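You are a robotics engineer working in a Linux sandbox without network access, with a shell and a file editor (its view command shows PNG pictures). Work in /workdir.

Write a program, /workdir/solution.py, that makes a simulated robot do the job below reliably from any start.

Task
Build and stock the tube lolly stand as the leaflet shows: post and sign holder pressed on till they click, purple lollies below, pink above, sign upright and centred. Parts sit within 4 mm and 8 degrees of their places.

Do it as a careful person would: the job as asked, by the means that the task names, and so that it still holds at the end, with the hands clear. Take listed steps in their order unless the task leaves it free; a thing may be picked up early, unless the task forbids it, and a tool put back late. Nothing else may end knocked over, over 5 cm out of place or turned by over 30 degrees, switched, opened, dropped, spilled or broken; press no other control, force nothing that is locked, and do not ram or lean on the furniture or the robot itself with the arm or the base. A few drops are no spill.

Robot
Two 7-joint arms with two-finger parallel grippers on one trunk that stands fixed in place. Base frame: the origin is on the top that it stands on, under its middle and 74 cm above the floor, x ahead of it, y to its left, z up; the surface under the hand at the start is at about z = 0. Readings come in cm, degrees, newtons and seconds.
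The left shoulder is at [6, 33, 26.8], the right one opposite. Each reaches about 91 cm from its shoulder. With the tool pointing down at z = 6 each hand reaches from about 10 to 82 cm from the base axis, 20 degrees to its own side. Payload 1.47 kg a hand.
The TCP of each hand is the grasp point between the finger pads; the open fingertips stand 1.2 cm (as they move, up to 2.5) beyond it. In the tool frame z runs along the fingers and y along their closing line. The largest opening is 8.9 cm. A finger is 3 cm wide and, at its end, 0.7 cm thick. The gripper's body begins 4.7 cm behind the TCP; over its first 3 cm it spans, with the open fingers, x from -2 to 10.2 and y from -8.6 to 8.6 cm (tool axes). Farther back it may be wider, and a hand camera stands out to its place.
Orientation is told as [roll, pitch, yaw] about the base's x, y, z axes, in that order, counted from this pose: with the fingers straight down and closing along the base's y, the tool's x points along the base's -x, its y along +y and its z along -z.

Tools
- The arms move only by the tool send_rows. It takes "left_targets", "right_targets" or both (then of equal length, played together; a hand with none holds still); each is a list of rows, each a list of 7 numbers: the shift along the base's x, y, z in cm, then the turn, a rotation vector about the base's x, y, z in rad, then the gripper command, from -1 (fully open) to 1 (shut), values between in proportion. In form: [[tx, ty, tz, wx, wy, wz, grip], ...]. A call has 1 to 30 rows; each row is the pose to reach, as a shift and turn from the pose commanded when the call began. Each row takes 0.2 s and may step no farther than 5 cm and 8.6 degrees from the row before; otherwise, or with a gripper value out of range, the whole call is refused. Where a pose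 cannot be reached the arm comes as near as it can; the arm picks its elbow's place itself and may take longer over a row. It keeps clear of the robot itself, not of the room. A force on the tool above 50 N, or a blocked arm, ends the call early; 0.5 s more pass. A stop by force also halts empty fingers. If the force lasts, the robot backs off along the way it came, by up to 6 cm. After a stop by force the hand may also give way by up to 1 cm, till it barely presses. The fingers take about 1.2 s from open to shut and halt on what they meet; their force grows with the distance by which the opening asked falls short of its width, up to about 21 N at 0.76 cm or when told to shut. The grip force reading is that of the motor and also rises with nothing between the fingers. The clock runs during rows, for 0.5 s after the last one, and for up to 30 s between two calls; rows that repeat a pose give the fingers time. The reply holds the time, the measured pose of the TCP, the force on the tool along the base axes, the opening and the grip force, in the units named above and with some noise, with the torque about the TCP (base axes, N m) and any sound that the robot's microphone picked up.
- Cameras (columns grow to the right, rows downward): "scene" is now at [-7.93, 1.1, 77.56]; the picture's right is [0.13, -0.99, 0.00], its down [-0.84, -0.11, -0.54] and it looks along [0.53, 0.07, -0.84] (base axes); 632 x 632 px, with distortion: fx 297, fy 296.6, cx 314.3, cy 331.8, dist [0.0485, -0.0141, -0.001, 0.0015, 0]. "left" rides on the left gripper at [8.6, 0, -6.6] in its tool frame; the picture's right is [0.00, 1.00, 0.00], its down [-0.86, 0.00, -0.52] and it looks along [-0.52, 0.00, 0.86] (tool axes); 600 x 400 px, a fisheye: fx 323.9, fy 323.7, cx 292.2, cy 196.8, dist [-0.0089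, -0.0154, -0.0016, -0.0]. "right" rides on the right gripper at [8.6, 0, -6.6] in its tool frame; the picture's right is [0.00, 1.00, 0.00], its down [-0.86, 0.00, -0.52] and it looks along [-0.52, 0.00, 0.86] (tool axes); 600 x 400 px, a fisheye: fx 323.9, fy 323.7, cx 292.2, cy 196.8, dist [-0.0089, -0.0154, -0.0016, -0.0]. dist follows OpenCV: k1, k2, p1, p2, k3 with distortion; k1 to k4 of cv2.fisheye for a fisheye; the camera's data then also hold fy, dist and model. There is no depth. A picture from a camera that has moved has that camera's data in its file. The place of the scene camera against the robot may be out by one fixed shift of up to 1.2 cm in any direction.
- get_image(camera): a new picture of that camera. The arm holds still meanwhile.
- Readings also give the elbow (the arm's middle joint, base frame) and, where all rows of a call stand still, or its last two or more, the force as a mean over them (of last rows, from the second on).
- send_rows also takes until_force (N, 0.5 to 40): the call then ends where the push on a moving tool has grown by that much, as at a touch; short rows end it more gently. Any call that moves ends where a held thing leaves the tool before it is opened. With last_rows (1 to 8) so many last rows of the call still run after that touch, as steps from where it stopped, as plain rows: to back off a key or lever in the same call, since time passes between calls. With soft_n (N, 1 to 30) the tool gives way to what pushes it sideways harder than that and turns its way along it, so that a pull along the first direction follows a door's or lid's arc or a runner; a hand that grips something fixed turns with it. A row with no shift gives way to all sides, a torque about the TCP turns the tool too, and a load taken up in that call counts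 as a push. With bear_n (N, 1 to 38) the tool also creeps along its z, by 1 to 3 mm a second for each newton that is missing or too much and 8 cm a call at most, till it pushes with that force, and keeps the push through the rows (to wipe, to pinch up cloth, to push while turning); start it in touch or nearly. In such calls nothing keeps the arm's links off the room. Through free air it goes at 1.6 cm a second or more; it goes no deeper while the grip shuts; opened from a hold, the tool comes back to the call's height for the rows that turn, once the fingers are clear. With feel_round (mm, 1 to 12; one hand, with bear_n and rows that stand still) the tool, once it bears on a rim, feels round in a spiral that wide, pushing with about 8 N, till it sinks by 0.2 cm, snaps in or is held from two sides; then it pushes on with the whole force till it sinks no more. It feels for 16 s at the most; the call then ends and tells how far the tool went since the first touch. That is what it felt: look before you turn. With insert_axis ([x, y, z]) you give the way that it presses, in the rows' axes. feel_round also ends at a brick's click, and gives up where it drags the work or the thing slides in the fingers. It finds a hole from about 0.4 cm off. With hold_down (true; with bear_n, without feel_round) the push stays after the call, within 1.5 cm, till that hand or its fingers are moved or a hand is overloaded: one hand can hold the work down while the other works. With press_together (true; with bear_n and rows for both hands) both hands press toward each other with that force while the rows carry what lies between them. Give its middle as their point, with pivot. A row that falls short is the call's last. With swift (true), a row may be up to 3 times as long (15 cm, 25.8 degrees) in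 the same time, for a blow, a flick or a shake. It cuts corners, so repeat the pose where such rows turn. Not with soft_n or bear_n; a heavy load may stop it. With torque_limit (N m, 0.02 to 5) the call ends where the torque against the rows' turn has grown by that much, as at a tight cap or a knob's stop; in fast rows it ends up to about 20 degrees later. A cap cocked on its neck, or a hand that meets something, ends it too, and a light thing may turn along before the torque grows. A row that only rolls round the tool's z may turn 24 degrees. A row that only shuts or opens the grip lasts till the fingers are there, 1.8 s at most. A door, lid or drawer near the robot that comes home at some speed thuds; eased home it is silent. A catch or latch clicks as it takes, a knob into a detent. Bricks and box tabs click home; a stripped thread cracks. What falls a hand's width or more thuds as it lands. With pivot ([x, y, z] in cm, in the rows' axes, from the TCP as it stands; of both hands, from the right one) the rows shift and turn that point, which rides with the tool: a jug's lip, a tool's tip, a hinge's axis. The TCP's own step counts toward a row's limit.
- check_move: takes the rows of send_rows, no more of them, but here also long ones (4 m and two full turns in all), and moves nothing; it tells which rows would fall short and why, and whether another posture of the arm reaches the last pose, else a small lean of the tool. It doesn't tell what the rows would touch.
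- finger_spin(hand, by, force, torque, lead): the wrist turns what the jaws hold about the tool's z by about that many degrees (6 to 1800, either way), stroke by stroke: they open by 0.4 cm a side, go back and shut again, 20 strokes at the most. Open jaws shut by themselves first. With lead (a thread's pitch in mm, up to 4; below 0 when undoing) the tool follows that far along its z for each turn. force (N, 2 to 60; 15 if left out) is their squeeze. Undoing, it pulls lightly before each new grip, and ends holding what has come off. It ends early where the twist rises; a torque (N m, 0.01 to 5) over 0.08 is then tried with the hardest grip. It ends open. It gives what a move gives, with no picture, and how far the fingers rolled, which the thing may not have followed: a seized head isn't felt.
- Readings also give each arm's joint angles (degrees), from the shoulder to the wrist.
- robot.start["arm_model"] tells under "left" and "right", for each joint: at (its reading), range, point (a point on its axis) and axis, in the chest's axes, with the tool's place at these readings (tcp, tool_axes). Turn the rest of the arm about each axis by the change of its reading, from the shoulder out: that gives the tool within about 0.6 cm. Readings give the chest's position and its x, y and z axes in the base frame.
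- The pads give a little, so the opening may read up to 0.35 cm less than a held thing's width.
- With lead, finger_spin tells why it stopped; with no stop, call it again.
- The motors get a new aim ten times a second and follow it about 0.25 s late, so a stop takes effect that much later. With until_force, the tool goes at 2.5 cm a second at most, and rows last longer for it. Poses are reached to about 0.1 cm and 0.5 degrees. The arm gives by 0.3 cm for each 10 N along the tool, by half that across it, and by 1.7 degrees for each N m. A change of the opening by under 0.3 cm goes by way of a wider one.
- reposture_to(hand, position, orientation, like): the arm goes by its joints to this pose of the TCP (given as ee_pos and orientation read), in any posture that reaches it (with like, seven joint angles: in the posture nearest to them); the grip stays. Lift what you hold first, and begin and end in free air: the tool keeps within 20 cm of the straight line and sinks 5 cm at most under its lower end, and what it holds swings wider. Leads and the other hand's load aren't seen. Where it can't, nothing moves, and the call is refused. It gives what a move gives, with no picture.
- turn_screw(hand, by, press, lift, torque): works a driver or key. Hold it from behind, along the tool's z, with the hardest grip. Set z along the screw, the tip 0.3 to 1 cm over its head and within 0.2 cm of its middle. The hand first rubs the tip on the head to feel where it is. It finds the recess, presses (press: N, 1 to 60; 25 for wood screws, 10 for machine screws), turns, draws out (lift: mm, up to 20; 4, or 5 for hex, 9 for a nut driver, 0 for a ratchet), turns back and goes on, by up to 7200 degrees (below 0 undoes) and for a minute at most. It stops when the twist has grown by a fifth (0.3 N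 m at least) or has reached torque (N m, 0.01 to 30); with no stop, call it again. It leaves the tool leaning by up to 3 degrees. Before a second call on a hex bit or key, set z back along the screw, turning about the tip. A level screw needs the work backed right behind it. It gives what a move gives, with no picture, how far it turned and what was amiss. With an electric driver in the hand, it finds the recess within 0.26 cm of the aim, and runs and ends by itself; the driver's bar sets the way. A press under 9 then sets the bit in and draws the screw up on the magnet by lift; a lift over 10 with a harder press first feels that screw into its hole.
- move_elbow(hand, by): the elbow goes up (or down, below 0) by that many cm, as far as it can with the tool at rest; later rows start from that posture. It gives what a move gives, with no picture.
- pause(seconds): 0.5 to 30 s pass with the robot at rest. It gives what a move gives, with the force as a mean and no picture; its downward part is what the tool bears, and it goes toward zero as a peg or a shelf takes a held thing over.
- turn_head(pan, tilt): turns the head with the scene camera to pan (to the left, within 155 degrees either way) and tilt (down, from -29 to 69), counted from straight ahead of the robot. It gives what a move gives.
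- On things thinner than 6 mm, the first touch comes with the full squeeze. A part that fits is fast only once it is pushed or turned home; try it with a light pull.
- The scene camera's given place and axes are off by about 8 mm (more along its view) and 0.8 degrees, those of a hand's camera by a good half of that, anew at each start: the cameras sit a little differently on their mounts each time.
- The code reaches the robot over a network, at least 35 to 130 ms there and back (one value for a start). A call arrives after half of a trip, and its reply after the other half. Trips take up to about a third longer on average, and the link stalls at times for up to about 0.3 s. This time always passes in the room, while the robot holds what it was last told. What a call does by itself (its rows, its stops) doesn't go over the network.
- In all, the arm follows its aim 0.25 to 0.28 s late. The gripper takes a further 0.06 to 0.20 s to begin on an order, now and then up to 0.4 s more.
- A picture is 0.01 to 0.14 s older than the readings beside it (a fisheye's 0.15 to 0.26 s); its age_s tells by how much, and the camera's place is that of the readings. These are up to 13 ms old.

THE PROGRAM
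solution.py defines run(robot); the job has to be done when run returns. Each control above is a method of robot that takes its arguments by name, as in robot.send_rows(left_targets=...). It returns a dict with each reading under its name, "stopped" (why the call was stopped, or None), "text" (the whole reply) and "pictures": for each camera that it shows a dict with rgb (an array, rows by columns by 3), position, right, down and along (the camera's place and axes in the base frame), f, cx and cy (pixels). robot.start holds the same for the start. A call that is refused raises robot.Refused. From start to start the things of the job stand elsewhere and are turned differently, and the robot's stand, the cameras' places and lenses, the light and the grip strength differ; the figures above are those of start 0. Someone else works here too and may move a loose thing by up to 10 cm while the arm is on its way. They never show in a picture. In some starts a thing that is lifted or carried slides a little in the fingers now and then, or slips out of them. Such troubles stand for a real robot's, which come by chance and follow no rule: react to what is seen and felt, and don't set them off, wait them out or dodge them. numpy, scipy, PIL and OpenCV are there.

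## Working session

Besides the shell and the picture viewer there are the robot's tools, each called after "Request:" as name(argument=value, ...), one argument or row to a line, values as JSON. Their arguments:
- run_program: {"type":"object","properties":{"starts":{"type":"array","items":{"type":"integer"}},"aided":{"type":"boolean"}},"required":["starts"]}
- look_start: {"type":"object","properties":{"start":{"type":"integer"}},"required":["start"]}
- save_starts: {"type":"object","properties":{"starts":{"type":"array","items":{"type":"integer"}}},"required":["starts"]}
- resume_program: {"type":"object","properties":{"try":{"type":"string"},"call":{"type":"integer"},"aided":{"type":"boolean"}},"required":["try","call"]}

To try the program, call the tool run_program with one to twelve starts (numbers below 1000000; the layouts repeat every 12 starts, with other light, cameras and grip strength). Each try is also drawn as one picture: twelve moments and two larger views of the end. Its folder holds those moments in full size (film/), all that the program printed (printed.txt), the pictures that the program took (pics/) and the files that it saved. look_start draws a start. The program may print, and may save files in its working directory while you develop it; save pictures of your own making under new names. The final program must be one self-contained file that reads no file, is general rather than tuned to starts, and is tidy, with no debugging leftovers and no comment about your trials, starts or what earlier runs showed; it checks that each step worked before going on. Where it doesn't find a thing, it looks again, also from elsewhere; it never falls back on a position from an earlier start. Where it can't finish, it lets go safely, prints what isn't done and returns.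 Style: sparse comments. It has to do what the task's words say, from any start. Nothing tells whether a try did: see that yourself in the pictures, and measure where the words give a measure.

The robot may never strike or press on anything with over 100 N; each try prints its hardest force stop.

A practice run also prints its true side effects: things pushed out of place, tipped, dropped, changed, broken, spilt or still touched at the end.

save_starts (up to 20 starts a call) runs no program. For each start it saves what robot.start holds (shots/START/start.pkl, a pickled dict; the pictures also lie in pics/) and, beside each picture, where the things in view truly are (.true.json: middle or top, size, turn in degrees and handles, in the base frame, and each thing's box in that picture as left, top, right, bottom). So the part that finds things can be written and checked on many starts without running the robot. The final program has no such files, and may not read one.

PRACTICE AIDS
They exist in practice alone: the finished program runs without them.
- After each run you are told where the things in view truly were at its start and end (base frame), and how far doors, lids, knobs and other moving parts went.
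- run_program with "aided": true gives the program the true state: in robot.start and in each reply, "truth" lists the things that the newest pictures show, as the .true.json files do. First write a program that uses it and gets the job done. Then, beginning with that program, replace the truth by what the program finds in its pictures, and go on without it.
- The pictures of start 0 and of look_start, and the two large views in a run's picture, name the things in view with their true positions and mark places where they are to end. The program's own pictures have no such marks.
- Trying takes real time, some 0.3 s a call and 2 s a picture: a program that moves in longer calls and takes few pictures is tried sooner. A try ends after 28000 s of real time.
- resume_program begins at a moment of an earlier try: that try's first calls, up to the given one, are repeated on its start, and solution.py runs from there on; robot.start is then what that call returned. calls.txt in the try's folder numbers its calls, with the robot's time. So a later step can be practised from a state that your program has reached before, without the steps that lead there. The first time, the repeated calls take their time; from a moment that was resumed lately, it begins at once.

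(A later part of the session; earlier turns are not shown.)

```bash
cd /workdir && cat src/c_vision.py src/c_zsearch.py
```

```text
# ---------------------------------------------------------------- pictures

def ramp(x, low, high):
    return np.clip((x - low) / (high - low), 0, 1)


def sample(image, uv):
    flat = np.asarray(uv, np.float32).reshape(-1, uv.shape[-2], 2)
    return cv2.remap(image, flat, None, cv2.INTER_LINEAR, borderMode=cv2.BORDER_CONSTANT)


class Camera:
    """What a run learns about one hand camera: the error of its mount and the table's colour in it."""

    def __init__(self):
        self.mount, self.tints = np.eye(4), []


class View:
    """A fisheye picture with its camera's place."""

    def __init__(self, picture, camera, screens):
        axes = np.array([picture[k] for k in ("right", "down", "along")], float).T
        self.told = frame(picture["position"], Rotation.from_matrix(axes).as_matrix())
        self.focal, self.centre = np.array([picture["f"], picture["fy"]]), np.array([picture["cx"], picture["cy"]])
        self.lens, self.camera, self.screens = [float(k) for k in picture["dist"][:4]], camera, screens
        self.rgb = np.asarray(picture["rgb"])[..., :3]
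        self.size = np.array(self.rgb.shape[1::-1])
        self.cache = {}

    @property
    def pose(self):
        return self.told @ self.camera.mount

    def bend(self, angle):
        a, k = np.minimum(angle, 1.3) ** 2, self.lens
        return 1 + a * (k[0] + a * (k[1] + a * (k[2] + a * k[3])))

    def pixels(self, local):
        radius = np.hypot(local[..., 0], local[..., 1]) + 1e-6
        angle = np.arctan2(radius, local[..., 2])
        scale = (angle * self.bend(angle) / radius)[..., None]
        return local[..., :2] * scale * self.focal.astype(local.dtype) + self.centre.astype(local.dtype)

    def project(self, points):
        return self.pixels(apply(inverse(self.pose), points))

    def rays(self, uv):
        m = (np.asarray(uv, float) - self.centre) / self.focal
        angle = bent = np.linalg.norm(m, axis=-1) + 1e-9
        for _ in range(5):
            angle = bent / self.bend(angle)
        return np.concatenate([m * (np.sin(angle) / bent)[..., None], np.cos(angle)[..., None]], -1) @ self.pose[:3, :3].T

    def shows(self, uv, border=4):
        return ((uv > border) & (uv < self.size - 1 - border)).all(-1) & (np.linalg.norm(uv - self.centre, axis=-1) < 315)

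    def kept(self, name, make):
        if name not in self.cache:
            self.cache[name] = make()
        return self.cache[name]

    def sharp(self):
        return self.kept("sharp", lambda: cv2.GaussianBlur(self.rgb.astype(np.float32), (0, 0), 0.7))

    def raw_tint(self):
        """Log of red over green, of blue over green, and of green."""
        def make():
            c = np.log(cv2.GaussianBlur(self.rgb.astype(np.float32), (0, 0), 1.0) + 4)
            return np.dstack([c[..., 0] - c[..., 1], c[..., 2] - c[..., 1], c[..., 1]])
        return self.kept("raw", make)

    def tint(self):
        return self.raw_tint() - np.median(self.camera.tints, 0).astype(np.float32)

    def learn_table(self):
        grid = np.mgrid[0:60:2, -44:56:2, 0:1].reshape(3, -1).T
        uv = self.project(grid)
        self.camera.tints.append(np.median(sample(self.raw_tint(), uv[self.shows(uv)])[0], 0))

    def colour(self, paint):
        """How much each pixel looks like that paint, from 0 to 1."""
        def make():
            red, blue, light = self.tint().transpose(2, 0, 1)
            lit = ramp(light, -2.4, -1.9)
            if paint == "teal":
                return ramp(-red, 0.12, 0.4) * ramp(-np.abs(blue - 0.03), -0.4, -0.25) * lit
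            if paint in ("purple", "pink"):
                hue = np.degrees(np.arctan2(blue, red))
                fit = ramp(hue, 41, 48) * ramp(-hue, -95, -80) if paint == "purple" else ramp(-hue, -47, -40) * ramp(hue, 10, 20)
                return fit * ramp(np.hypot(red, blue), 0.22, 0.5) * lit
            if paint == "wood":
                return ramp(red, 0.08, 0.16) * ramp(-blue, 0.06, 0.14) * ramp(-red, -0.6, -0.45) * lit
            if paint == "paper":
                return ramp(blue - red, 0.05, 0.11) * ramp(light, -1.0, -0.7) * ramp(-np.hypot(red, blue), -0.36, -0.28)
            if paint == "wrapper":
                return ramp(blue + red, 0.03, 0.2) * ramp(blue, -0.04, 0.0) * lit
            plain = ((np.abs(red) < 0.09) & (np.abs(blue) < 0.12) & (light > -1)).astype(np.float32)
            yellow = cv2.GaussianBlur(-blue - red, (0, 0), 1.0)
            yellow, bright = (x - cv2.blur(x * plain, (81, 81)) / (cv2.blur(plain, (81, 81)) + 0.05) for x in (yellow, light))
            yellow += 0.06 * ramp(bright, 0.07, 0.35)
            return ramp(yellow, 0.025, 0.08) * ramp(-np.abs(red - 0.02), -0.15, -0.09) * ramp(-blue, 0.01, 0.05) * ramp(light, -1.3, -1)
        return self.kept(paint, lambda: make().astype(np.float32))

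    def open_pixels(self):
        """1 where neither the fingers nor the robot's columns are in the picture."""
        def make():
            uv = np.mgrid[0:self.size[1]:4, 0:self.size[0]:4][::-1].transpose(1, 2, 0) + 1.5
            rays, free = self.rays(uv).reshape(-1, 3), self.shows(uv, 0)
            for solid in in_line(self.screens, self.pose[:3, 3], rays):
                free &= np.isinf(solid.hit(self.pose[:3, 3], rays, 0.25)).reshape(free.shape)
            return cv2.resize(free.astype(np.float32), tuple(self.size))
        return self.kept("open", make)


# ---------------------------------------------------------------- fitting shapes to edges

class Edges:
    """The edges that a part should show in a view, and where the picture has them."""

    def __init__(self, view, kind, pose, reach, others=()):
        self.view, eye = view, view.pose[:3, 3]
        own = [s.moved(pose) for s in SHAPES[kind]]
        spacing = round(max(np.linalg.norm(own[0].centre - eye) / 70, 0.04 * own[0].half.max(), 0.2), 1)
        points, tangents, bevelled = (np.vstack(a) for a in zip(*(s.edges(eye, spacing) for s in own if s.paint or kind in LOLLIES)))
        ranges, sight = np.linalg.norm(points - eye, axis=1), unit(points - eye)
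        solids = own + in_line(others, eye, sight)
        seen = view.shows(view.project(points), reach + 3) & (np.abs((tangents * sight).sum(1)) < 0.97)
        for solid in solids:
            if solid.paint != "hole":
                seen &= solid.hit(eye, sight, -0.02) > ranges - 0.05
        for screen in in_line(view.screens, eye, sight):
            seen &= screen.hit(eye, sight, 0.08 + reach * 0.01) > ranges - 0.05
        points, tangents, bevelled, sight = points[seen], tangents[seen], bevelled[seen], sight[seen]

        # What lies just to either side of each edge tells whether it shows, and how.
        across = unit(np.cross(tangents, sight))
        beside = unit(np.vstack([points - 0.05 * across, points + 0.05 * across]) - eye)
        index, upness = (a.reshape(2, -1) for a in first_hit(solids, eye, beside))
        paint = np.array([s.paint or "" for s in solids] + [""])[index]
        shade = np.where(paint == "hole", -2, upness)
        paint = np.where(paint == "hole", "teal", paint)
        mine = (index >= 0) & (index < len(own))
        telling = np.where(mine.all(0) | (mine & (paint != "")).any(0), mine & (paint != ""), mine[::-1] & (paint == "teal"))
        outline = paint[0] != paint[1]
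        crease = ~outline & np.isin(paint[0], ("teal", "cream")) & (np.abs(shade[0] - shade[1]) > 0.45)
        flip = np.where(outline, ~telling[0], shade[1] > shade[0])
        keep = telling.any(0) & (outline | crease)

        points, across = bevelled[keep], (across * np.where(flip, -1, 1)[:, None])[keep]
        self.local, self.outline = apply(inverse(pose), points), outline[keep]
        self.expected = view.project(points)
        along = unit(view.project(points + 0.01 * tangents[keep]) - self.expected)
        self.normal = along[:, ::-1] * (1, -1)
        self.normal *= np.sign(((view.project(points + 0.01 * across) - self.expected) * self.normal).sum(1))[:, None]
        self.weight, self.found = np.zeros(len(points)), self.expected
        if len(points):
            self.search(np.where(flip, paint[1], paint[0])[keep], reach)

    def search(self, paints, reach):
        step = 0.5 if reach < 8 else 1.0
        offsets = np.arange(-reach - 2, reach + 2.01, step)
        uv = self.expected[:, None] + offsets[:, None] * self.normal[:, None]
        along = self.normal[:, None, ::-1] * (1, -1)
        rgb = sum(sample(self.view.sharp(), uv + k * along) for k in (-1, 0, 1)) / 3
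        slope = np.gradient(rgb, step, axis=1) / (rgb.mean((1, 2), keepdims=True) + 10)
        strength = np.where(self.outline[:, None], np.linalg.norm(slope, axis=2) / 1.7, -slope.mean(2))
        gate = np.ones_like(strength)
        for paint in set(paints) - {"any"}:
            rows = paints == paint
            image = self.view.colour(paint)
            inner, outer = (sample(image, uv[rows] + k * self.normal[rows, None]) for k in (-2.5, 2.5))
            floor = 0.15 * (paint == "cream")
            gate[rows] = np.maximum(np.where(self.outline[rows, None], inner - 0.8 * outer, inner), floor)
        merit = np.sqrt(np.clip(strength, 0, 0.25)) * gate * np.exp(-0.7 * (offsets / reach) ** 2)
        peak = (strength[:, 1:-1] >= strength[:, :-2]) & (strength[:, 1:-1] > strength[:, 2:])
        merit = merit[:, 1:-1] * peak * (np.abs(offsets[1:-1]) <= reach)
        i, j = np.arange(len(merit)), merit.argmax(1) + 1
        a, b, c = strength[i, j - 1], strength[i, j], strength[i, j + 1]
        offset = offsets[j] + step * np.clip((a - c) / (2 * (a - 2 * b + c) - 1e-9), -0.5, 0.5)
        self.found = self.expected + offset[:, None] * self.normal
        self.weight = ramp(b, 0.012, 0.05) * ramp(gate[i, j], 0.05, 0.5) * (merit.max(1) > 0)

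    def misfit(self, pose, eye):
        uv = self.view.pixels(apply(inverse(eye) @ pose, self.local))
        return ((uv - self.found) * self.normal).sum(1)


class Fit:
    """Robust least squares of edge misfits. `scene(x)` lists (view, camera pose, kind, part pose)."""

    def __init__(self, scene, spread, reaches, others=(), on_round=None):
        spread = np.append(spread, 0.4)  # the last unknown is by how many pixels blur swells an outline
        x = np.zeros(len(spread))
        for reach in reaches:
            if on_round:
                on_round(x[:-1])
            edges = [Edges(view, kind, pose, reach, others) for view, _, kind, pose in scene(x[:-1])]
            trust = np.concatenate([e.weight for e in edges])
            outline = np.concatenate([e.outline for e in edges])

            def misfit(y):
                return np.concatenate([e.misfit(pose, eye) for e, (_, eye, _, pose) in zip(edges, scene(y[:-1]))]) + y[-1] * outline

            r = misfit(x)
            jac = np.column_stack([(misfit(x + 1e-3 * d) - r) / 1e-3 for d in np.eye(len(x))])
            start, noise = x.copy(), max(1.0, reach / 2.5)
            for soft in np.geomspace(reach, max(0.5, reach / 5), 5):
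                w = trust / (1 + ((r + jac @ (x - start)) / soft) ** 2) / noise ** 2
                info = jac.T @ (jac * w[:, None]) + np.diag(spread ** -2.0)
                x = start - np.linalg.solve(info, jac.T @ (w * r) + start / spread ** 2)
        agree = trust * np.exp(-0.5 * (misfit(x) / 1.0) ** 2)
        cuts = np.cumsum([len(e.weight) for e in edges])[:-1]
        self.x, self.error = x[:-1], np.sqrt(np.diag(np.linalg.inv(info)))[:-1]
        self.count, self.agreeing = len(agree), agree.sum()
        self.support = self.agreeing / max(self.count, 25)
        self.each = [a.sum() / max(len(a), 15) for a in np.split(agree, cuts)]
        self.edges = edges


def middle_of(kind):
    """The middle of what is seen best of a part."""
    return np.mean([s.pose[:3, 3] for s in SHAPES[kind] if s.paint], 0)


def fit_part(views, kind, pose, spread, reaches, others=(), about=None):
    """Refine a pose. `spread` is the doubt about shifts (cm) and turns (degrees) in the frame `about`."""
    about = pose @ frame(middle_of(kind)) if about is None else about
    spread = np.array(spread, float)
    free, rest, eyes = spread > 0, inverse(about) @ pose, [v.pose for v in views]

    def place(x):
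        full = np.zeros(6)
        full[free] = x
        return about @ twist(full) @ rest

    def scene(x):
        placed = place(x)
        return [(view, eye, kind, placed) for view, eye in zip(views, eyes)]

    fit = Fit(scene, spread[free], reaches, others)
    fit.pose = place(fit.x)
    return fit


def views_of(views, point, most=6, facing=None):
    """The views that show a point best, or a face there."""
    def clear(view):
        uv = view.project(point)
        return view.shows(uv, 15) and sample(view.open_pixels(), uv[None])[0, 0] > 0.5

    def size(view):
        sight = point - view.pose[:3, 3]
        return (1 if facing is None else abs(unit(sight) @ facing)) / np.linalg.norm(sight)
    return sorted(filter(clear, views), key=size, reverse=True)[:most]


def table_edge(views, side):
    """The y at which the first long line runs along the table on one side, or None."""
    ys, xs = side * np.arange(44, 80, 0.5), np.arange(14, 56, 1.0)
    grid = np.stack(np.broadcast_arrays(xs, ys[:, None], 0.0), -1)
    steps, counts = np.zeros((len(ys) - 2, len(xs))), np.full((len(ys) - 2, len(xs)), 1e-3)
    for view in views:
        uv = view.project(grid)
        light = sample(view.raw_tint()[..., 2], uv)
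        seen = (sample(view.open_pixels(), uv) > 0.99) & (np.abs(view.pose[1, 3] - ys[:, None]) < 45)
        seen = seen[2:] & seen[:-2]
        steps += np.abs(light[2:] - light[:-2]) * seen
        counts += seen
    lines = np.nonzero(np.percentile(steps / counts, 35, axis=1) > 0.07)[0]
    return ys[lines[0] + 1] if len(lines) else None


# ---------------------------------------------------------------- finding things

def silhouette(view, solids, grow=2):
    mask = np.zeros(view.size[::-1], np.uint8)
    for solid in solids:
        uv = view.project(solid.edges(view.pose[:3, 3], 2.5)[0])
        if view.shows(uv, -30).any():
            cv2.fillConvexPoly(mask, cv2.convexHull(np.round(uv).astype(np.int32)), 1)
    return cv2.dilate(mask, np.ones((2 * grow + 1,) * 2, np.uint8))


@functools.cache
def probes(kind, count=90):
    """Points inside a part's main paint, and points a little outside it."""
    solids = [s for s in SHAPES[kind] if s.paint == SHAPES[kind][0].paint]
    if kind == "sign":
        solids = [box(11, 0.3, 4, 9), box(11, 0.3, 0, 2)]
    span = np.array([s.pose[:3, 3] + k * (np.abs(s.pose[:3, :3]) @ s.half + 2) for s in solids for k in (-1, 1)])
    points = np.random.default_rng(0).uniform(span.min(0), span.max(0), (30000, 3))
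    away = distance_to(solids, points)
    inside, around = points[away < 0][:count], points[(away > 0.9) & (away < 1.8)]
    if kind in ("foot", "tier", "tray", "block"):
        inside, around = points[(away < 0) & (points[:, 2] < 1.8)][:count], around[(around[:, 2] > 0) & (around[:, 2] < 1)]
    elif kind in ("sign", "leaflet"):
        around = around[np.abs(solids[0].local(around)[:, np.argmin(solids[0].half)]) < 0.5]
    return inside[np.argsort(inside[:, 2])], around[:count]


def rests(kind, fallen):
    """The ways a part may stand, or lie when it has fallen."""
    def turned(poses, period, step):
        return [upright(0, 0, 0, yaw) @ pose for pose in poses for yaw in range(0, period, step)]

    def lying(height, roll=0, slope=0):
        return frame((0, 0, height), turn("y", 90 - slope) @ turn("z", roll))

    if kind == "holder":
        return turned([frame((0, 0, 0.3))], 180, 20) + turned(
            [lying(0.8, 90, -2), lying(1.6, 90, -8), lying(0.8, 90, 15), lying(2.6, 90), lying(1.0, 0, 9), lying(2.0)], 360, 12)
    if kind in LOLLIES:
        return turned([lying(z, 0, slope) for z, slope in ((1.1, 0), (1.3, 15), (3.6, -20), (2.9, 0))], 360, 15) if fallen \
            else [frame((0, 0, z)) for z in (0.2, 1.8)]
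    if kind == "post":
        return turned([lying(z, 0, slope) for z, slope in ((1.2, 0), (0.8, 10), (3.2, -10), (3, 0), (1, 25), (6, -22))], 360, 8) \
            if fallen else [frame((0, 0, 0.8))]
    if kind == "sign":
        leaning = [frame((0, 0, z), turn("x", lean)) for z, lean in ((0.6, 7), (0.2, 90), (2.2, 90), (2.4, 104))]
        leaning += [frame((0, 0, 0.2), turn("x", lean)) @ frame((0, 0, rise), turn("y", roll))
                    for lean in (75, 55, 35, 12) for roll, rise in ((0, 0), (90, 5.5), (-90, 5.5), (180, 9))]
        return turned(leaning, 360, 8) if fallen else turned([frame((0, 0, 0.6))], 180, 6)
    if kind == "tier" and fallen:
        return turned([frame((0, 0, 5.7 * np.sin(np.radians(lean))), turn("y", lean)) for lean in (12, 25, 45)], 360, 20) \
            + [frame((0, 0, 2.2)), frame((0, 0, 2.4), turn("y", 180))]
    if kind == "leaflet":
        return [upright(0, 0, 0, yaw) for yaw in range(-15, 16, 3)]
    return turned([np.eye(4)], {"tray": 90, "block": 360}.get(kind, 1), 10)


def floor_under(point, solids):
    """Height of what a thing at this point stands on."""
    start = point + 0.5 * UP
    drops = [s.hit(start, -UP[None])[0] for s in solids]
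    return max([0.0] + [start[2] - d for d in drops if d > 0])


def refit(views, kind, pose, others, doubt=0.5, reaches=(9, 5, 3, 2)):
    """A part that stands stays on its floor; one that leans or lies may be anyhow."""
    spin = 0 if kind in LOLLIES else 15
    if lean_of(pose) > 1:
        fit = fit_part(views, kind, pose, doubt * np.array([1, 1, 1, 15, 15, spin]), reaches, others)
        fit.pose = shifted(fit.pose, max(0.0, -apply(fit.pose, outline_points(kind))[:, 2].min()) * UP)
        return fit
    height = pose[2, 3] if kind in ("post", "sign") else floor_under(pose[:3, 3], others)
    return fit_part(views, kind, upright(*pose[:2, 3], height, yaw_of(pose)), doubt * np.array([1, 1, 0, 0, 0, spin]), reaches, others)


def fit_seated(views, kind, pose, others):
    """Fit a part with the play that it has in its seat."""
    play = {"tier": (0.2, 0.2, 0, 0, 0, 3), "sign": (0.2, 0.1, 0.3, 3, 0, 2)} | dict.fromkeys(LOLLIES, (0.1, 0.1, 0.3, 4, 4, 0))
    return fit_part(views, kind, pose, play.get(kind, (0.1, 0.1, 0.3, 0, 0, 2)), (6, 4, 2), others, pose)


def news(fit, views, part, others):
    """A part keeps its known pose unless the fit suits the views clearly better."""
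    known = fit_part(views, part.kind, part.pose, np.zeros(6), (2,), others)
    return fit.pose if fit.support > 1.25 * known.support + 0.03 else part.pose


def best_spin(views, kind, pose, others):
    """Fit a part whose turn about its own axis is not known well."""
    def best(start, yaws, reaches):
        return max((refit(views, kind, start @ upright(0, 0, 0, yaw), others, 0.4, reaches) for yaw in yaws), key=lambda f: f.agreeing)

    if kind == "leaflet":
        return refit(views, kind, pose, others, 1.5, (24, 12, 6, 3))
    if kind == "post":
        return best(refit(views, kind, pose, others).pose, range(-80, 81, 20), (4, 2))
    if kind in ("foot", "tier"):
        plate = refit(views, kind + " plate", pose, others).pose
        return best(best(plate, range(-40, 41, 10), (5, 2)).pose, (0, 90), (2,))
    return refit(views, kind, pose, others)


def wrapper_seen(views, pose):
    """How well the views show a lolly's printed wrapper where the pose puts it."""
    points = apply(pose, [(x, 0.5 * y, z) for z in np.arange(0.8, 4.3, 0.4) for x in (-0.4, 0.4) for y in (-1, 0, 1)])
    return np.mean([sample(v.colour("wrapper"), v.project(points)).mean() for v in views])


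class Search:
    """Finds parts by the share of the views that see their paint in each half-centimetre cell."""

    CELL = 0.5

    def __init__(self, views, low, high, floor=0.0):
        self.views, self.floor, self.corner = views, floor, np.r_[low, floor + 0.25]
        self.size = (*np.ceil((np.asarray(high) - low) / self.CELL).astype(int), 32)

    def maps(self):
        """The pixel of each cell in each view."""
        cells = np.indices(self.size, np.float32).reshape(3, self.size[0], -1).transpose(1, 2, 0)
        cells = cells * np.float32(self.CELL) + self.corner.astype(np.float32)
        backs = [inverse(view.pose).astype(np.float32) for view in self.views]
        return [np.round(v.pixels(cells @ b[:3, :3].T + b[:3, 3])).astype(np.int16) for v, b in zip(self.views, backs)]

    def share(self, paint, known):
        """Pixels that known things of that paint account for have no vote."""
        total = np.zeros((*self.maps[0].shape[:2], 2), np.float32)
        for view, uv in zip(self.views, self.maps):
            spare = 1 - silhouette(view, [s for s in known if s.paint in (paint, "paper", None if paint == "cream" else paint)])
            beside_fingers = ramp(view.tint()[..., 2], -1.6, -1.2) * (paint not in ("paper", "cream"))
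            vote = view.colour(paint) * np.maximum(view.open_pixels(), beside_fingers) * spare
            ballots = np.dstack([vote, np.maximum(vote, view.open_pixels() * np.maximum(spare, 0.15))])
            total += cv2.remap(ballots.astype(np.float32), uv, None, cv2.INTER_NEAREST)
        return (total[..., 0] / (total[..., 1] + 0.7)).reshape(self.size)

    def guesses(self, kind, share, poses, most):
        """Each pose, slid over the table, is scored by its paint inside less its paint around."""
        inside, around = probes(kind)
        anchor = inside[np.linalg.norm(inside - inside.mean(0) - 0.3 * UP, axis=1).argmin()]
        seeds_at = [np.argwhere(share[:, :, level] > 0.2) for level in range(self.size[2])]
        found = []
        for pose in (shifted(p, self.floor * UP) for p in poses):
            origin = apply(pose, anchor)
            seeds = seeds_at[int(np.clip(round((origin[2] - self.corner[2]) / self.CELL), 0, self.size[2] - 1))]
            score = np.zeros(len(seeds))
            for points, sign in ((inside, 1), (around, -1)):
                cells = np.round((apply(pose, points) - (*origin[:2], self.corner[2])) / self.CELL).astype(int)
                cells = cells[(cells[:, 2] >= 0) & (cells[:, 2] < self.size[2])]
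                i, j = (np.clip(seeds[:, None, k] + cells[:, k], 0, self.size[k] - 1) for k in (0, 1))
                score += sign * share[i, j, cells[:, 2]].sum(1) / max(len(cells), 1)
            for k in np.argsort(-score)[:3 if len(poses) > 20 else 100]:
                if score[k] > 0.1:
                    found.append((score[k], shifted(pose, (*(seeds[k] * self.CELL + self.corner[:2] - origin[:2]), 0))))
        found = sorted(found, key=lambda f: -f[0])[:600]
        if kind in LOLLIES and len(poses) > 20:
            found = sorted(((s + wrapper_seen(self.views_of(kind, p), p) - 0.2, p) for s, p in found[:100] if self.views_of(kind, p)),
                           key=lambda f: -f[0])
        chosen = []
        for score, pose in found:
            if score > 0.6 * found[0][0] and len(chosen) < most and all(differ(kind, pose, other, 1.2, 20) for _, other in chosen):
                chosen.append((score, pose))
        return chosen

    def views_of(self, kind, pose):
        facing = pose[:3, 1] if kind == "sign" else None
        return self.views if kind == "leaflet" else views_of(self.views, apply(pose, middle_of(kind)), 5, facing)

    def find(self, kind, known):
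        """The fit that best accounts for paint that the known things leave over, or None."""
        share, fits = self.share(SHAPES[kind][0].paint, known), []
        for fallen in (False, True) if kind in ("tier", "post", "sign", *LOLLIES) else (False,):
            for score, pose in self.guesses(kind, share, rests(kind, fallen), 8 if fallen or kind == "holder" else 3):
                views = self.views_of(kind, pose)
                if len(views) > 1:
                    fit = best_spin(views, kind, pose, known)
                    fit.merit = fit.agreeing / (fit.count + 60) + 0.5 * score
                    vacant = distance_to(known, apply(fit.pose, [middle_of(kind)]))[0] > -0.3
                    if kind in FIXTURES or vacant and sorted(fit.each)[-2] > 0.1:
                        fits.append(fit)
            if any(f.support > 0.45 for f in fits):
                break
        return max((f for f in fits if f.support > (0.1 if kind in FIXTURES else 0.25)), key=lambda f: f.merit, default=None)


def differ(kind, a, b, distance, degrees):
    """Whether two poses of a part are apart by more than that, its symmetry aside."""
    turned = a[:3, :3].T @ b[:3, :3]
    spin = 0 if kind in LOLLIES else abs(wrap(yaw_of(turned), 180))
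    return np.linalg.norm(apply(a, middle_of(kind)) - apply(b, middle_of(kind))) > distance or max(lean_of(turned), spin) > degrees


def calibrate(views, parts, reaches, others=()):
    """Fit the cameras' mounts together with the places of parts that stand flat."""
    cameras = list(dict.fromkeys(v.camera for v in views))
    mounts = [c.mount for c in cameras]
    pairs = [(v, i) for i, part in enumerate(parts) for c in cameras
             for v in views_of([v for v in views if v.camera is c], part.pose[:3, 3], 9)]

    def unpack(x):
        return ({c: m @ twist(x[6 * i:6 * i + 6]) for i, (c, m) in enumerate(zip(cameras, mounts))},
                [p.pose @ upright(a, b, 0, yaw) for p, (a, b, yaw) in zip(parts, x[6 * len(cameras):].reshape(-1, 3))])

    def scene(x):
        mount, poses = unpack(x)
        return [(v, v.told @ mount[v.camera], parts[i].kind, poses[i]) for v, i in pairs]

    def adopt(x):
        for camera, mount in unpack(x)[0].items():
            camera.mount = mount

    fit = Fit(scene, [0.4, 0.4, 0.4, 0.6, 0.6, 0.6] * len(cameras) + [1, 1, 5] * len(parts), reaches, others, adopt)
    adopt(fit.x)
    for part, pose in zip(parts, unpack(fit.x)[1]):
        part.pose = pose
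    return fit
```

```bash
cd /workdir && cat src/d_motion.py src/e_arm.py
```

```text
# ---------------------------------------------------------------- robot model

CAMERA_AT = np.array([8.6, 0.0, -6.6])
CAMERA_PITCH = 31.2


def tool_axes(yaw, pitch=0.0):
    """Tool whose camera faces `yaw`; a positive pitch swings the fingers back towards the camera."""
    return turn("z", yaw) @ turn("y", pitch) @ TOOL_DOWN


def viewpoint(target, yaw, pitch, distance):
    """Tool pose from which the hand camera has `target` in the middle of its picture."""
    axes = tool_axes(yaw, pitch)
    along = axes @ turn("y", -CAMERA_PITCH)[:, 2]
    return frame(np.asarray(target, float) - distance * along - axes @ CAMERA_AT, axes)


def fingertip(width):
    """How far the fingertips stand beyond the TCP."""
    return np.sqrt(5.5 ** 2 - (width / 2 - 0.9) ** 2) - 3.0


def gripper_balls(width):
    """The gripper as balls (x, y, z, radius) in the tool frame."""
    tip, half = fingertip(width), width / 2
    knee = np.array([np.interp(width, [0, 4.5, 8.9], v) for v in ([4.4, 6.4, 7.8], [-4.2, -5.1, -6.6])])
    root = np.array([half + 1.1, tip - 4.5])
    balls = []
    for side in (-1, 1):
        balls += [(x, side * (half + 0.35), tip - z, 0.36) for x in (-1.2, -0.6, 0, 0.6, 1.2) for z in (0.35, 0.9)]
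        balls += [(x, side * (half + 0.65), tip - z, 0.68) for x in (-0.95, 0, 0.95) for z in (1.65, 2.6, 3.6)]
        for t in np.linspace(0, 1, 5):
            y, z = root + t * (knee - root)
            balls += [(x * (1 - t), side * y, z, 0.95) for x in (-0.7, 0.7)]
    balls += [(x, y, -6.0, 1.5) for x in (-1, 1) for y in (-4, -2, 0, 2, 4)]
    balls += [(0, y, -8.8, 3.2) for y in (-2.4, 0, 2.4)]
    balls += [(0, y, -12.5, 3.9) for y in (-1.4, 1.4)]
    balls += [(0, 0, -17, 5.2), (-3.8, 0, -9, 2.3), (-3.8, 0, -11, 2.3), (6, 0, -10.5, 1.5)]
    balls += [(9.0, y, -7.8, 2.1) for y in (-0.8, 0.8)]
    return np.array(balls)


class Chain:
    """Kinematics of one arm, for batches of joint angles in degrees."""

    # Balls round the right arm's links when it points straight up: link, place from the shoulder, radius.
    LINKS = np.array(
        [(1, 0, 0, 0, 5.5), (2, 0, 7, 0, 5.3), (2, 0, 8, 6, 4.7), (2, 0, 6.5, 12, 4.9), (2, 0, 1.5, 14, 5),
         (2, 0, 0, 19, 4.8), (3, 2, 0, 24, 5), (3, 5.2, 0, 29.3, 5.5), (4, 5.2, -7, 29.3, 5.2), (4, 2, -8, 35, 4.5),
         (4, -1, -6.5, 40, 4.7), (4, -2.5, -1.5, 42, 4.8), (4, -2.5, 0, 47, 4.5), (5, -2.5, 0, 52, 4.5),
         (5, -2.5, 3, 57, 4.6), (5, -2.5, 5.5, 63.5, 4.6), (6, -2.5, -1, 63.5, 4.8), (6, -10.1, 0, 62, 4.8),
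         (6, -10.1, 0, 67, 4.5)])

    def __init__(self, start, hand):
        model, chest = start["arm_model"][hand], np.array(start["chest position"], float)
        self.at, self.limits = np.array(model["at"], float), np.array(model["range"], float)
        self.points, self.axes = np.array(model["point"]) + chest, unit(np.array(model["axis"], float))
        self.cross = np.array([np.cross(np.eye(3), a) for a in self.axes])
        self.tool = frame(np.array(model["tcp"]) + chest, Rotation.from_matrix(np.array(model["tool_axes"]).T).as_matrix())
        self.shoulder, self.sense = self.points[0], np.sign(self.axes[0, 2])
        stretched = self.links(np.zeros((1, 7)))[0]
        self.ball_link = self.LINKS[:, 0].astype(int) - 1
        self.ball_at = np.array([inverse(stretched[j]) @ np.r_[self.shoulder + b[1:4] * (1, self.sense, 1), 1]
                                 for j, b in zip(self.ball_link, self.LINKS)])

    def links(self, q):
        angle = np.radians(q - self.at)[..., None, None]
        rotation = np.eye(3) + np.sin(angle) * self.cross + (1 - np.cos(angle)) * (self.cross @ self.cross)
        m = np.zeros((len(q), 7, 4, 4))
        m[..., :3, :3], m[..., 3, 3] = rotation, 1
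        m[..., :3, 3] = self.points - np.einsum("njab,jb->nja", rotation, self.points)
        for j in range(1, 7):
            m[:, j] = m[:, j - 1] @ m[:, j]
        return m

    def forward(self, q):
        return self.links(np.atleast_2d(q))[:, 6] @ self.tool

    def balls(self, q, tool_balls):
        """Centres of the links' balls and of the balls that ride on the tool."""
        m = self.links(q)
        tool = m[:, 6] @ self.tool
        return (np.einsum("nbij,bj->nbi", m[:, self.ball_link], self.ball_at)[..., :3],
                np.einsum("nij,bj->nbi", tool[:, :3, :3], tool_balls[:, :3]) + tool[:, None, :3, 3])

    def solve(self, poses, seed=None):
        """Elbow-up joint angles for tool poses, and which of them are reached inside the limits."""
        poses = np.asarray(poses).reshape(-1, 4, 4)
        if seed is None:
            q = np.tile([0.0, -10, 0, 110, 0, 70, 0], (len(poses), 1))
            wrist = poses[:, :3, 3] - 22 * poses[:, :3, 2] - self.shoulder
            q[:, 0] = self.sense * np.degrees(np.arctan2(wrist[:, 1], wrist[:, 0]))
            spin = np.swapaxes(self.forward(q)[:, :3, :3], 1, 2) @ poses[:, :3, :3]
            roll = np.arctan2(spin[:, 1, 0] - spin[:, 0, 1], spin[:, 0, 0] + spin[:, 1, 1])
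            q[:, 6] = np.degrees(roll) * np.sign(self.axes[6] @ self.tool[:3, 2])
        else:
            q = np.broadcast_to(seed, (len(poses), 7)).copy()
        miss, busy = np.ones(len(q)), np.arange(len(q))
        for _ in range(40):
            m = self.links(q[busy])
            tool = m[:, 6] @ self.tool
            error = np.c_[(poses[busy, :3, 3] - tool[:, :3, 3]) / 30,
                          rotvec(poses[busy, :3, :3] @ np.swapaxes(tool[:, :3, :3], 1, 2))]
            axes = np.einsum("njab,jb->nja", m[..., :3, :3], self.axes)
            pivots = np.einsum("njab,jb->nja", m[..., :3, :3], self.points) + m[..., :3, 3]
            jac = np.concatenate([np.cross(axes, tool[:, None, :3, 3] - pivots) / 30, axes], 2)
            if seed is None:
                jac[:, 2] = 0
            step = jac @ np.linalg.solve(np.swapaxes(jac, 1, 2) @ jac + 2e-4 * np.eye(6), error[..., None])
            step = np.degrees(step[..., 0])
            miss[busy] = np.linalg.norm(error, axis=1)
            q[busy] += step * np.minimum(1, 25 / (np.abs(step).max(1, keepdims=True) + 1e-9))
            busy = busy[miss[busy] > 3e-4]
            if not len(busy):
                break
        if seed is None:
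            q[:, [0, 4, 6]] = wrap(q[:, [0, 4, 6]])
        inside = ((q > self.limits[:, 0] + 5) & (q < self.limits[:, 1] - 5)).all(1)
        return q, inside & (miss < 2e-3)



# ---------------------------------------------------------------- moving

class Setback(Exception):
    """A step went wrong; the state of things has to be looked at again."""


class OutOfReach(Setback):
    """The robot kept the hand from a pose."""


class Table:
    """The things found so far, and the room round them."""

    def __init__(self):
        self.parts, self.columns, self.flanges = [Part("unseen", np.eye(4))], [], []
        self.bounds = np.array([-47.5, 55.0, 66.0])  # y to the right, y to the left, x ahead

    def all(self, kind):
        return [p for p in self.parts if p.kind == kind]

    def one(self, kind):
        if not self.all(kind):
            raise Setback(f"the {kind} was not found")
        return self.all(kind)[0]

    def move(self, part, pose):
        """What is seated on a part moves with it."""
        for other in self.parts:
            if other.seat and other.seat.base == part.kind:
                self.move(other, pose @ inverse(part.pose) @ other.pose)
        part.pose = pose

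    def solids(self, but=()):
        return [s for p in self.parts if p not in but and not p.lost for s in p.solids()]

    def walls(self):
        """Whatever lies beyond the table's edges counts as wall."""
        right, left, back = self.bounds
        return [box(300, 100, 0, 150, y=right - 50), box(300, 100, 0, 150, y=left + 50), box(100, 300, 0, 150, x=back + 50)]


def least_gap(solids, centres, radii, enough=8.0):
    """For each row of balls, its distance from the nearest solid."""
    least = np.full(len(centres), enough)
    for solid in solids:
        rough = np.abs(centres - solid.pose[:3, 3]) - np.abs(solid.pose[:3, :3]) @ solid.half
        rows, balls = np.nonzero(rough.max(-1) - radii < least[:, None])
        np.minimum.at(least, rows, solid.distance(centres[rows, balls]) - radii[balls])
    return least


class Link:
    """Calls the robot and keeps its latest readings."""

    def __init__(self, robot):
        self.robot, self.state, self.snaps = robot, robot.start, 0

    def call(self, name, **arguments):
        try:
            reply = getattr(self.robot, name)(**arguments)
        except self.robot.Refused as why:
            raise Setback(f"{name} was refused: {why}")
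        if "clock" in reply:
            self.state = reply
            self.snaps += any(sound in str(reply.get("heard")) for sound in ("snap", "click"))
        return reply


class Arm:
    WIDEST, CRUISE = 8.9, 10.0
    # Two postures with the upper arm nearly upright. In the second the shoulder's bulge is turned outward.
    ERECT, TUCKED = np.array([[0.0, -4, 0, 76, 0, 115, 0], [160, -4, -160, 80, 0, 115, 0]])

    def __init__(self, link, hand, table):
        self.link, self.hand, self.table = link, hand, table
        self.chain, self.camera = Chain(link.state, hand), Camera()
        self.other, self.grip, self.held, self.hold, self.tucked = None, -1.0, None, None, False
        self.shunned, self.trail = [], []
        self.rest = frame((41, self.chain.shoulder[1], 40), tool_axes(180))
        table.columns.append(cylinder(5, 0, 31, None, *self.chain.shoulder[:2]))
        table.flanges += [cylinder(radius, 0, top, None, *self.chain.shoulder[:2]) for radius, top in ((6.95, 10), (6.2, 16))]

    def reading(self, name):
        return np.array(self.link.state[f"{self.hand}_{name}"], float)

    @property
    def tool(self):
        return frame(self.reading("ee_pos"),
                     Rotation.from_euler("xyz", self.reading("orientation"), degrees=True).as_matrix() @ TOOL_DOWN)

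    @property
    def joints(self):
        return self.reading("joint angles")

    @property
    def width(self):
        return float(self.reading("width"))

    def load(self):
        """The held part as balls in the tool frame."""
        points = apply(self.hold, outline_points(self.held.kind)) if self.held else np.zeros((0, 3))
        return np.c_[points, np.full(len(points), 0.1)]

    def hand_balls(self):
        return np.vstack([gripper_balls(self.width), self.load()])

    def body(self, q=None):
        """The arm's links and gripper as ball centres and radii."""
        balls = self.hand_balls()
        links, tool = self.chain.balls((self.joints if q is None else q)[None], balls)
        return np.vstack([links[0], tool[0]]), np.r_[Chain.LINKS[:, 4], balls[:, 3]]

    def wall_gaps(self, q=None):
        centres, radii = self.body(q)
        return np.array([(wall.distance(centres) - radii).min() for wall in self.table.walls()])

    def aside(self):
        """The posture that leaves the other arm most room and keeps off the walls."""
        free = all(self.wall_gaps(q).min() > 1.5 for q in np.linspace(self.ERECT, self.TUCKED, 3))
        return self.TUCKED if free else self.chain.solve(self.rest)[0][0]

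    def tool_gap(self, poses, balls, but=(), floor=-0.3):
        """Room round the gripper at these poses. Fingertips may come nearer to things than the rest."""
        poses = np.asarray(poses).reshape(-1, 4, 4)
        centres = np.einsum("nij,bj->nbi", poses[:, :3, :3], balls[:, :3]) + poses[:, None, :3, 3]
        radii = balls[:, 3] + 0.25 * np.maximum(balls[:, 3] - 0.7, 0)
        room = self.table.solids((*but, self.held)) + self.table.walls() + self.table.flanges + TRUNK
        return np.minimum(least_gap(room, centres, radii), (centres[..., 2] - radii).min(1) - floor)

    def link_gap(self, q, balls, other_at=None):
        """Room round the links at these joint angles, and between this arm and itself or the other."""
        links, tool = self.chain.balls(q, balls)
        radii = Chain.LINKS[:, 4]
        least = least_gap(self.table.solids([self.held]) + TRUNK, links[:, 5:], radii[5:]) - 1
        least = np.minimum(least, least_gap(self.table.walls(), links[:, 4:], radii[4:]))
        least = np.minimum(least, (links[:, 5:, 2] - radii[5:]).min(1) - 1)
        big = (balls[:, 3] > 0.9) | (np.arange(len(balls)) % 4 == 0)
        outer, outer_radii = np.concatenate([links[:, 15:], tool[:, big]], 1), np.r_[radii[15:], balls[big, 3]]
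        least = np.minimum(least, least_gap(self.table.columns, outer, outer_radii) - 0.7)
        own = np.linalg.norm(outer[:, :, None] - links[:, None, :6], axis=-1) - outer_radii[:, None] - radii[:6]
        least = np.minimum(least, own.min((1, 2)) - 0.7)
        centres, sizes = self.other.body(other_at)
        keep = (sizes > 0.9) | (np.arange(len(sizes)) % 4 == 0)
        mine, my_radii = np.concatenate([links[:, 1:15], outer], 1), np.r_[radii[1:15], outer_radii]
        apart = cdist(mine.reshape(-1, 3), centres[keep]) - sizes[keep]
        return np.minimum(least, (apart.min(1).reshape(len(q), -1) - my_radii).min(1) - 1.5)

    def room(self, q):
        balls = self.hand_balls()
        return np.minimum(self.tool_gap(self.chain.forward(q), balls), self.link_gap(q, balls))

    def rows(self, rows, **options):
        reply = self.link.call("send_rows", **{f"{self.hand}_targets": [[*map(float, r), self.grip] for r in rows]}, **options)
        self.heed(reply)
        return reply

    def heed(self, reply):
        """Take note of a wall that is nearer than it looked, and of where the held part is."""
        if "something outside" in str(reply["stopped"]):
            self.table.bounds -= np.where(self.wall_gaps() < 3, 3, 0) * np.sign(self.table.bounds)
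        if self.held:
            self.held.pose = self.tool @ self.hold
            if "left the tool" in str(reply["stopped"]) or self.width < 0.5 * self.held_width:
                part, self.held.lost = self.held, True
                self.open_to(self.held_width + 1.0)
                raise Setback(f"the {part.kind} slipped out of the fingers")

    def glide(self, goal, step=2.5, **options):
        """Straight to a pose. Returns why the move was stopped, if it was."""
        while True:
            start = self.tool
            distance, angle = gap(start, goal)
            count = max(1, int(np.ceil(max(distance / step, angle / min(7.5, 3 * step)))))
            whole = np.r_[goal[:3, 3] - start[:3, 3], rotvec(goal[:3, :3] @ start[:3, :3].T)]
            stopped = self.rows([whole * (i + 1) / count for i in range(min(count, 30))], **options)["stopped"]
            if stopped or count <= 30 or gap(self.tool, goal)[0] > distance - 5 * step:
                return stopped

    def reach(self, goal, step=2.5, within=0.3, **options):
        """Straight to a pose through free air, and there to within so many cm."""
        for _ in range(4):
            distance, angle = gap(self.tool, goal)
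            if distance < within and angle < 8 * within:
                return
            stopped = self.glide(goal, step, **options)
            if stopped:
                raise Setback(f"the {self.hand} hand was stopped on its way: {stopped}")
        distance, angle = gap(self.tool, goal)
        if distance > within + 0.15 or angle > 8 * within + 1:
            raise OutOfReach(f"the {self.hand} hand fell short by {distance:.1f} cm and {angle:.0f} degrees")

    def bear(self, force, rows, **options):
        """Creep straight down till the tool bears with that force."""
        return self.rows([np.zeros(6)] * rows, bear_n=force, insert_axis=[0, 0, -1], **options)

    def open_to(self, width):
        self.held, self.grip = None, float(np.clip(1 - 2 * width / self.WIDEST, -1, 1))
        self.rows([np.zeros(6)] * 2)

    def shut(self):
        self.grip = 1.0
        self.rows([np.zeros(6)])
        self.rows([np.zeros(6)] * 2)

    def take(self, part, hold):
        self.held, self.hold, self.held_width = part, hold, self.width
        part.pose, part.seat = self.tool @ hold, None

    def hop(self, q):
        """By the joints, in stretches short enough to stay near the straight line."""
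        start = self.joints
        for pieces in range(1, 7):
            places = self.chain.forward(np.linspace(start, q, 6 * pieces + 1))[:, :3, 3]
            bows = np.vstack([places[i:i + 7] - np.linspace(places[i], places[i + 6], 7) for i in range(0, 6 * pieces, 6)])
            if np.linalg.norm(bows, axis=1).max() < 12 and bows[:, 2].min() > -3:
                break
        for stop in np.linspace(start, q, pieces + 1)[1:]:
            pose = self.chain.forward(stop)[0]
            angles = Rotation.from_matrix(pose[:3, :3] @ TOOL_DOWN).as_euler("xyz", degrees=True)
            try:
                reply = self.link.call("reposture_to", hand=self.hand, position=pose[:3, 3].tolist(),
                                       orientation=angles.tolist(), like=stop.tolist())
            except Setback:
                for q in np.linspace(self.joints, stop, 2 + int(np.abs(stop - self.joints).max() / 10))[1:]:
                    self.reach(self.chain.forward(q)[0], within=1.0)
                continue
            self.heed(reply)
            if reply["stopped"]:
                raise Setback(f"the {self.hand} arm was stopped on its way: {reply['stopped']}")
            if gap(self.tool, pose)[0] > 2:
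                raise OutOfReach(f"the {self.hand} arm did not get to its posture")

    def is_near(self, goal):
        """Whether a short straight way leads to the goal, above the small things and with room."""
        (distance, angle), balls = gap(self.tool, goal), self.hand_balls()
        if distance > 15 or angle > 25 or abs(self.joints[2]) > 45:
            return False
        poses = [between(self.tool, goal, t) for t in np.linspace(0, 1, 8)]
        q, fine = self.chain.solve(poses, self.joints)
        return (fine.all() and min(apply(p, balls[:, :3])[:, 2].min() for p in poses) > self.CRUISE
                and min(self.tool_gap(poses, balls).min(), self.link_gap(q, balls).min()) > 1.5)

    def route(self, goal):
        """A way up, across by the joints and down to the goal that has room; None if there is none."""
        balls, here = self.hand_balls(), self.tool

        def climb(pose, seed):
            """Poses on the way up from a pose, straight or along the tool, with their joint angles."""
            found = []
            for way in (UP, -pose[:3, 2]) if pose[2, 2] > -0.97 else (UP,):
                poses = [shifted(pose, way * h) for h in range(0, 33, 2)]
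                q, fine = self.chain.solve(poses, seed)
                gaps = self.room(q)
                fine = np.logical_and.accumulate(fine & (gaps > min(gaps[0] - 0.1, 0.8)))
                fine[0] |= seed is not None
                fine &= seed is not None or gaps[0] > -1
                found += [(2 * i, poses[i], q[i], gaps[i]) for i in range(0, 17, 2) if fine[i]]
            return [f for f in found if apply(f[1], balls[:, :3])[:, 2].min() > self.CRUISE] or found

        def passage(*stops):
            legs = [np.linspace(a, b, 3 + int(np.abs(b - a)[:6].max() / 3 + abs(b - a)[6] / 12)) for a, b in zip(stops, stops[1:])]
            return self.room(np.vstack(legs)).min()

        pairs = sorted(itertools.product(climb(here, self.joints), climb(goal, None)),
                       key=lambda p: max(p[0][0], p[1][0]) + 0.3 * (p[0][0] + p[1][0]))
        best, least = None, min([1.0] + [max(p[k][3] for p in pairs) - 0.2 for k in (0, 1) if pairs])
        for detour in (False, True):
            for a, b in pairs[::5] if detour else pairs:
                for via in self.detours(a[2], b[2]) if detour else [()]:
                    if least < min(a[3], b[3], 2.5) and passage(a[2], *via, b[2]) > least:
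                        best, least = (a[1], [*via, b[2]]), passage(a[2], *via, b[2])
            if best:
                return best

    def detours(self, a, b):
        """Postures high over the table in which the arm can swing and the hand can roll."""
        for away in (36, 48, 24):
            q = self.chain.solve(frame((*(self.chain.shoulder[:2] + (away, 0)), 42), tool_axes(180)))[0][0]
            for share in ((0.5,), (0.15, 0.85)):
                yield [np.r_[a[0] + t * (b[0] - a[0]), q[1:6], a[6] + t * (b[6] - a[6])] for t in share]
            yield [np.r_[q[:6], a[6]], np.r_[q[:6], b[6]]]

    def try_travel(self, goal, within=0.3, room=0.0):
        if self.tool_gap(goal, self.hand_balls())[0] < room:
            return False
        try:
            if self.tucked and not self.swing(self.ERECT):
                return False
            distance, angle = gap(self.tool, goal)
            if (distance > 0.5 or angle > 2) and not self.is_near(goal):
                route = self.route(goal)
                if route is None:
                    return False
                self.reach(route[0], within=1.0)
                for q in route[1]:
                    self.trail.append(self.joints)
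                    self.hop(q)
            self.reach(goal, within=within, **({"until_force": 8} if goal[2, 3] < self.tool[2, 3] - 1 else {}))
        except OutOfReach:
            return False
        return True

    def travel(self, goal, within=0.3):
        """Go to a pose, if need be after the other arm has made way. False if there is no way."""
        if self.try_travel(goal, within):
            return True
        if self.other.tucked:
            return False
        if self.link_gap(self.joints[None], self.hand_balls())[0] < 1:
            self.try_travel(self.rest, 1.0)
        if not self.other.try_travel(self.other.rest, 1.0):
            return False
        return self.try_travel(goal, within) or self.other.tuck() and self.try_travel(goal, within)

    def swing(self, posture):
        """Turn the upper arm about itself, once the other hand is out of its way."""
        if self.link_gap(np.linspace(self.joints, posture, 9), self.hand_balls()).min() < 1:
            if self.other.tucked or not self.other.try_travel(self.other.rest, 1.0):
                return False
        self.hop(posture)
        self.tucked = abs(self.joints[2]) > 90
        return True

    def tuck(self):
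        if self.aside() is self.TUCKED and self.try_travel(self.chain.forward(self.ERECT)[0], 1.0):
            self.swing(self.TUCKED)
        return self.tucked

    def make_way(self, goal):
        """Rest, or tuck in if that gives the other arm room which it needs at its goal."""
        q, balls = self.other.chain.solve([goal, backed(goal, 7), shifted(goal, 7 * UP)])[0], self.other.hand_balls()
        at_rest, aside = (self.other.link_gap(q, balls, at).min() for at in (self.chain.solve(self.rest)[0][0], self.aside()))
        needed = at_rest < min(2.0, aside - 0.3)
        if not (needed and self.tucked):
            self.park()
            if needed:
                self.tuck()

    def shortfall(self, goal):
        """By how much the robot itself expects to fall short on the straight way to the goal."""
        row = [*map(float, np.r_[goal[:3, 3] - self.tool[:3, 3], rotvec(goal[:3, :3] @ self.tool[:3, :3].T)]), self.grip]
        short = re.search(r"short by ([\d.]+) cm", self.link.call("check_move", **{f"{self.hand}_targets": [row]})["text"])
        return float(short[1]) if short else 0.0

    def park(self):
        """Go to rest; if there is no way from here, then from higher up or from farther back along the way the arm came."""
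        for _ in range(6):
            if self.travel(self.rest, 1.0):
                break
            if self.trail and self.room(np.linspace(self.joints, self.trail[-1], 40)).min() > 0:
                self.hop(self.trail.pop())
            elif self.tool[2, 3] < 32:
                self.glide(shifted(self.tool, 6 * UP), until_force=6)
        else:
            raise Setback(f"there is no free way for the {self.hand} arm")
        self.trail.clear()
        if not self.held and self.grip > -1:
            self.open_to(self.WIDEST)

    def look(self):
        time.sleep(0.3)  # a picture is older than its readings, so let the arm settle
        picture = self.link.call("get_image", camera=self.hand)["pictures"][self.hand]
        centres, radii = self.other.body()
        limbs = [cylinder(r, z - r, z + r, None, x, y) for (x, y, z), r in zip(centres, radii) if r > 2]
        screens = finger_solids(self.tool, self.width) + finger_solids(self.other.tool, self.other.width)
        return View(picture, self.camera, screens + limbs + self.table.columns + TRUNK)
```

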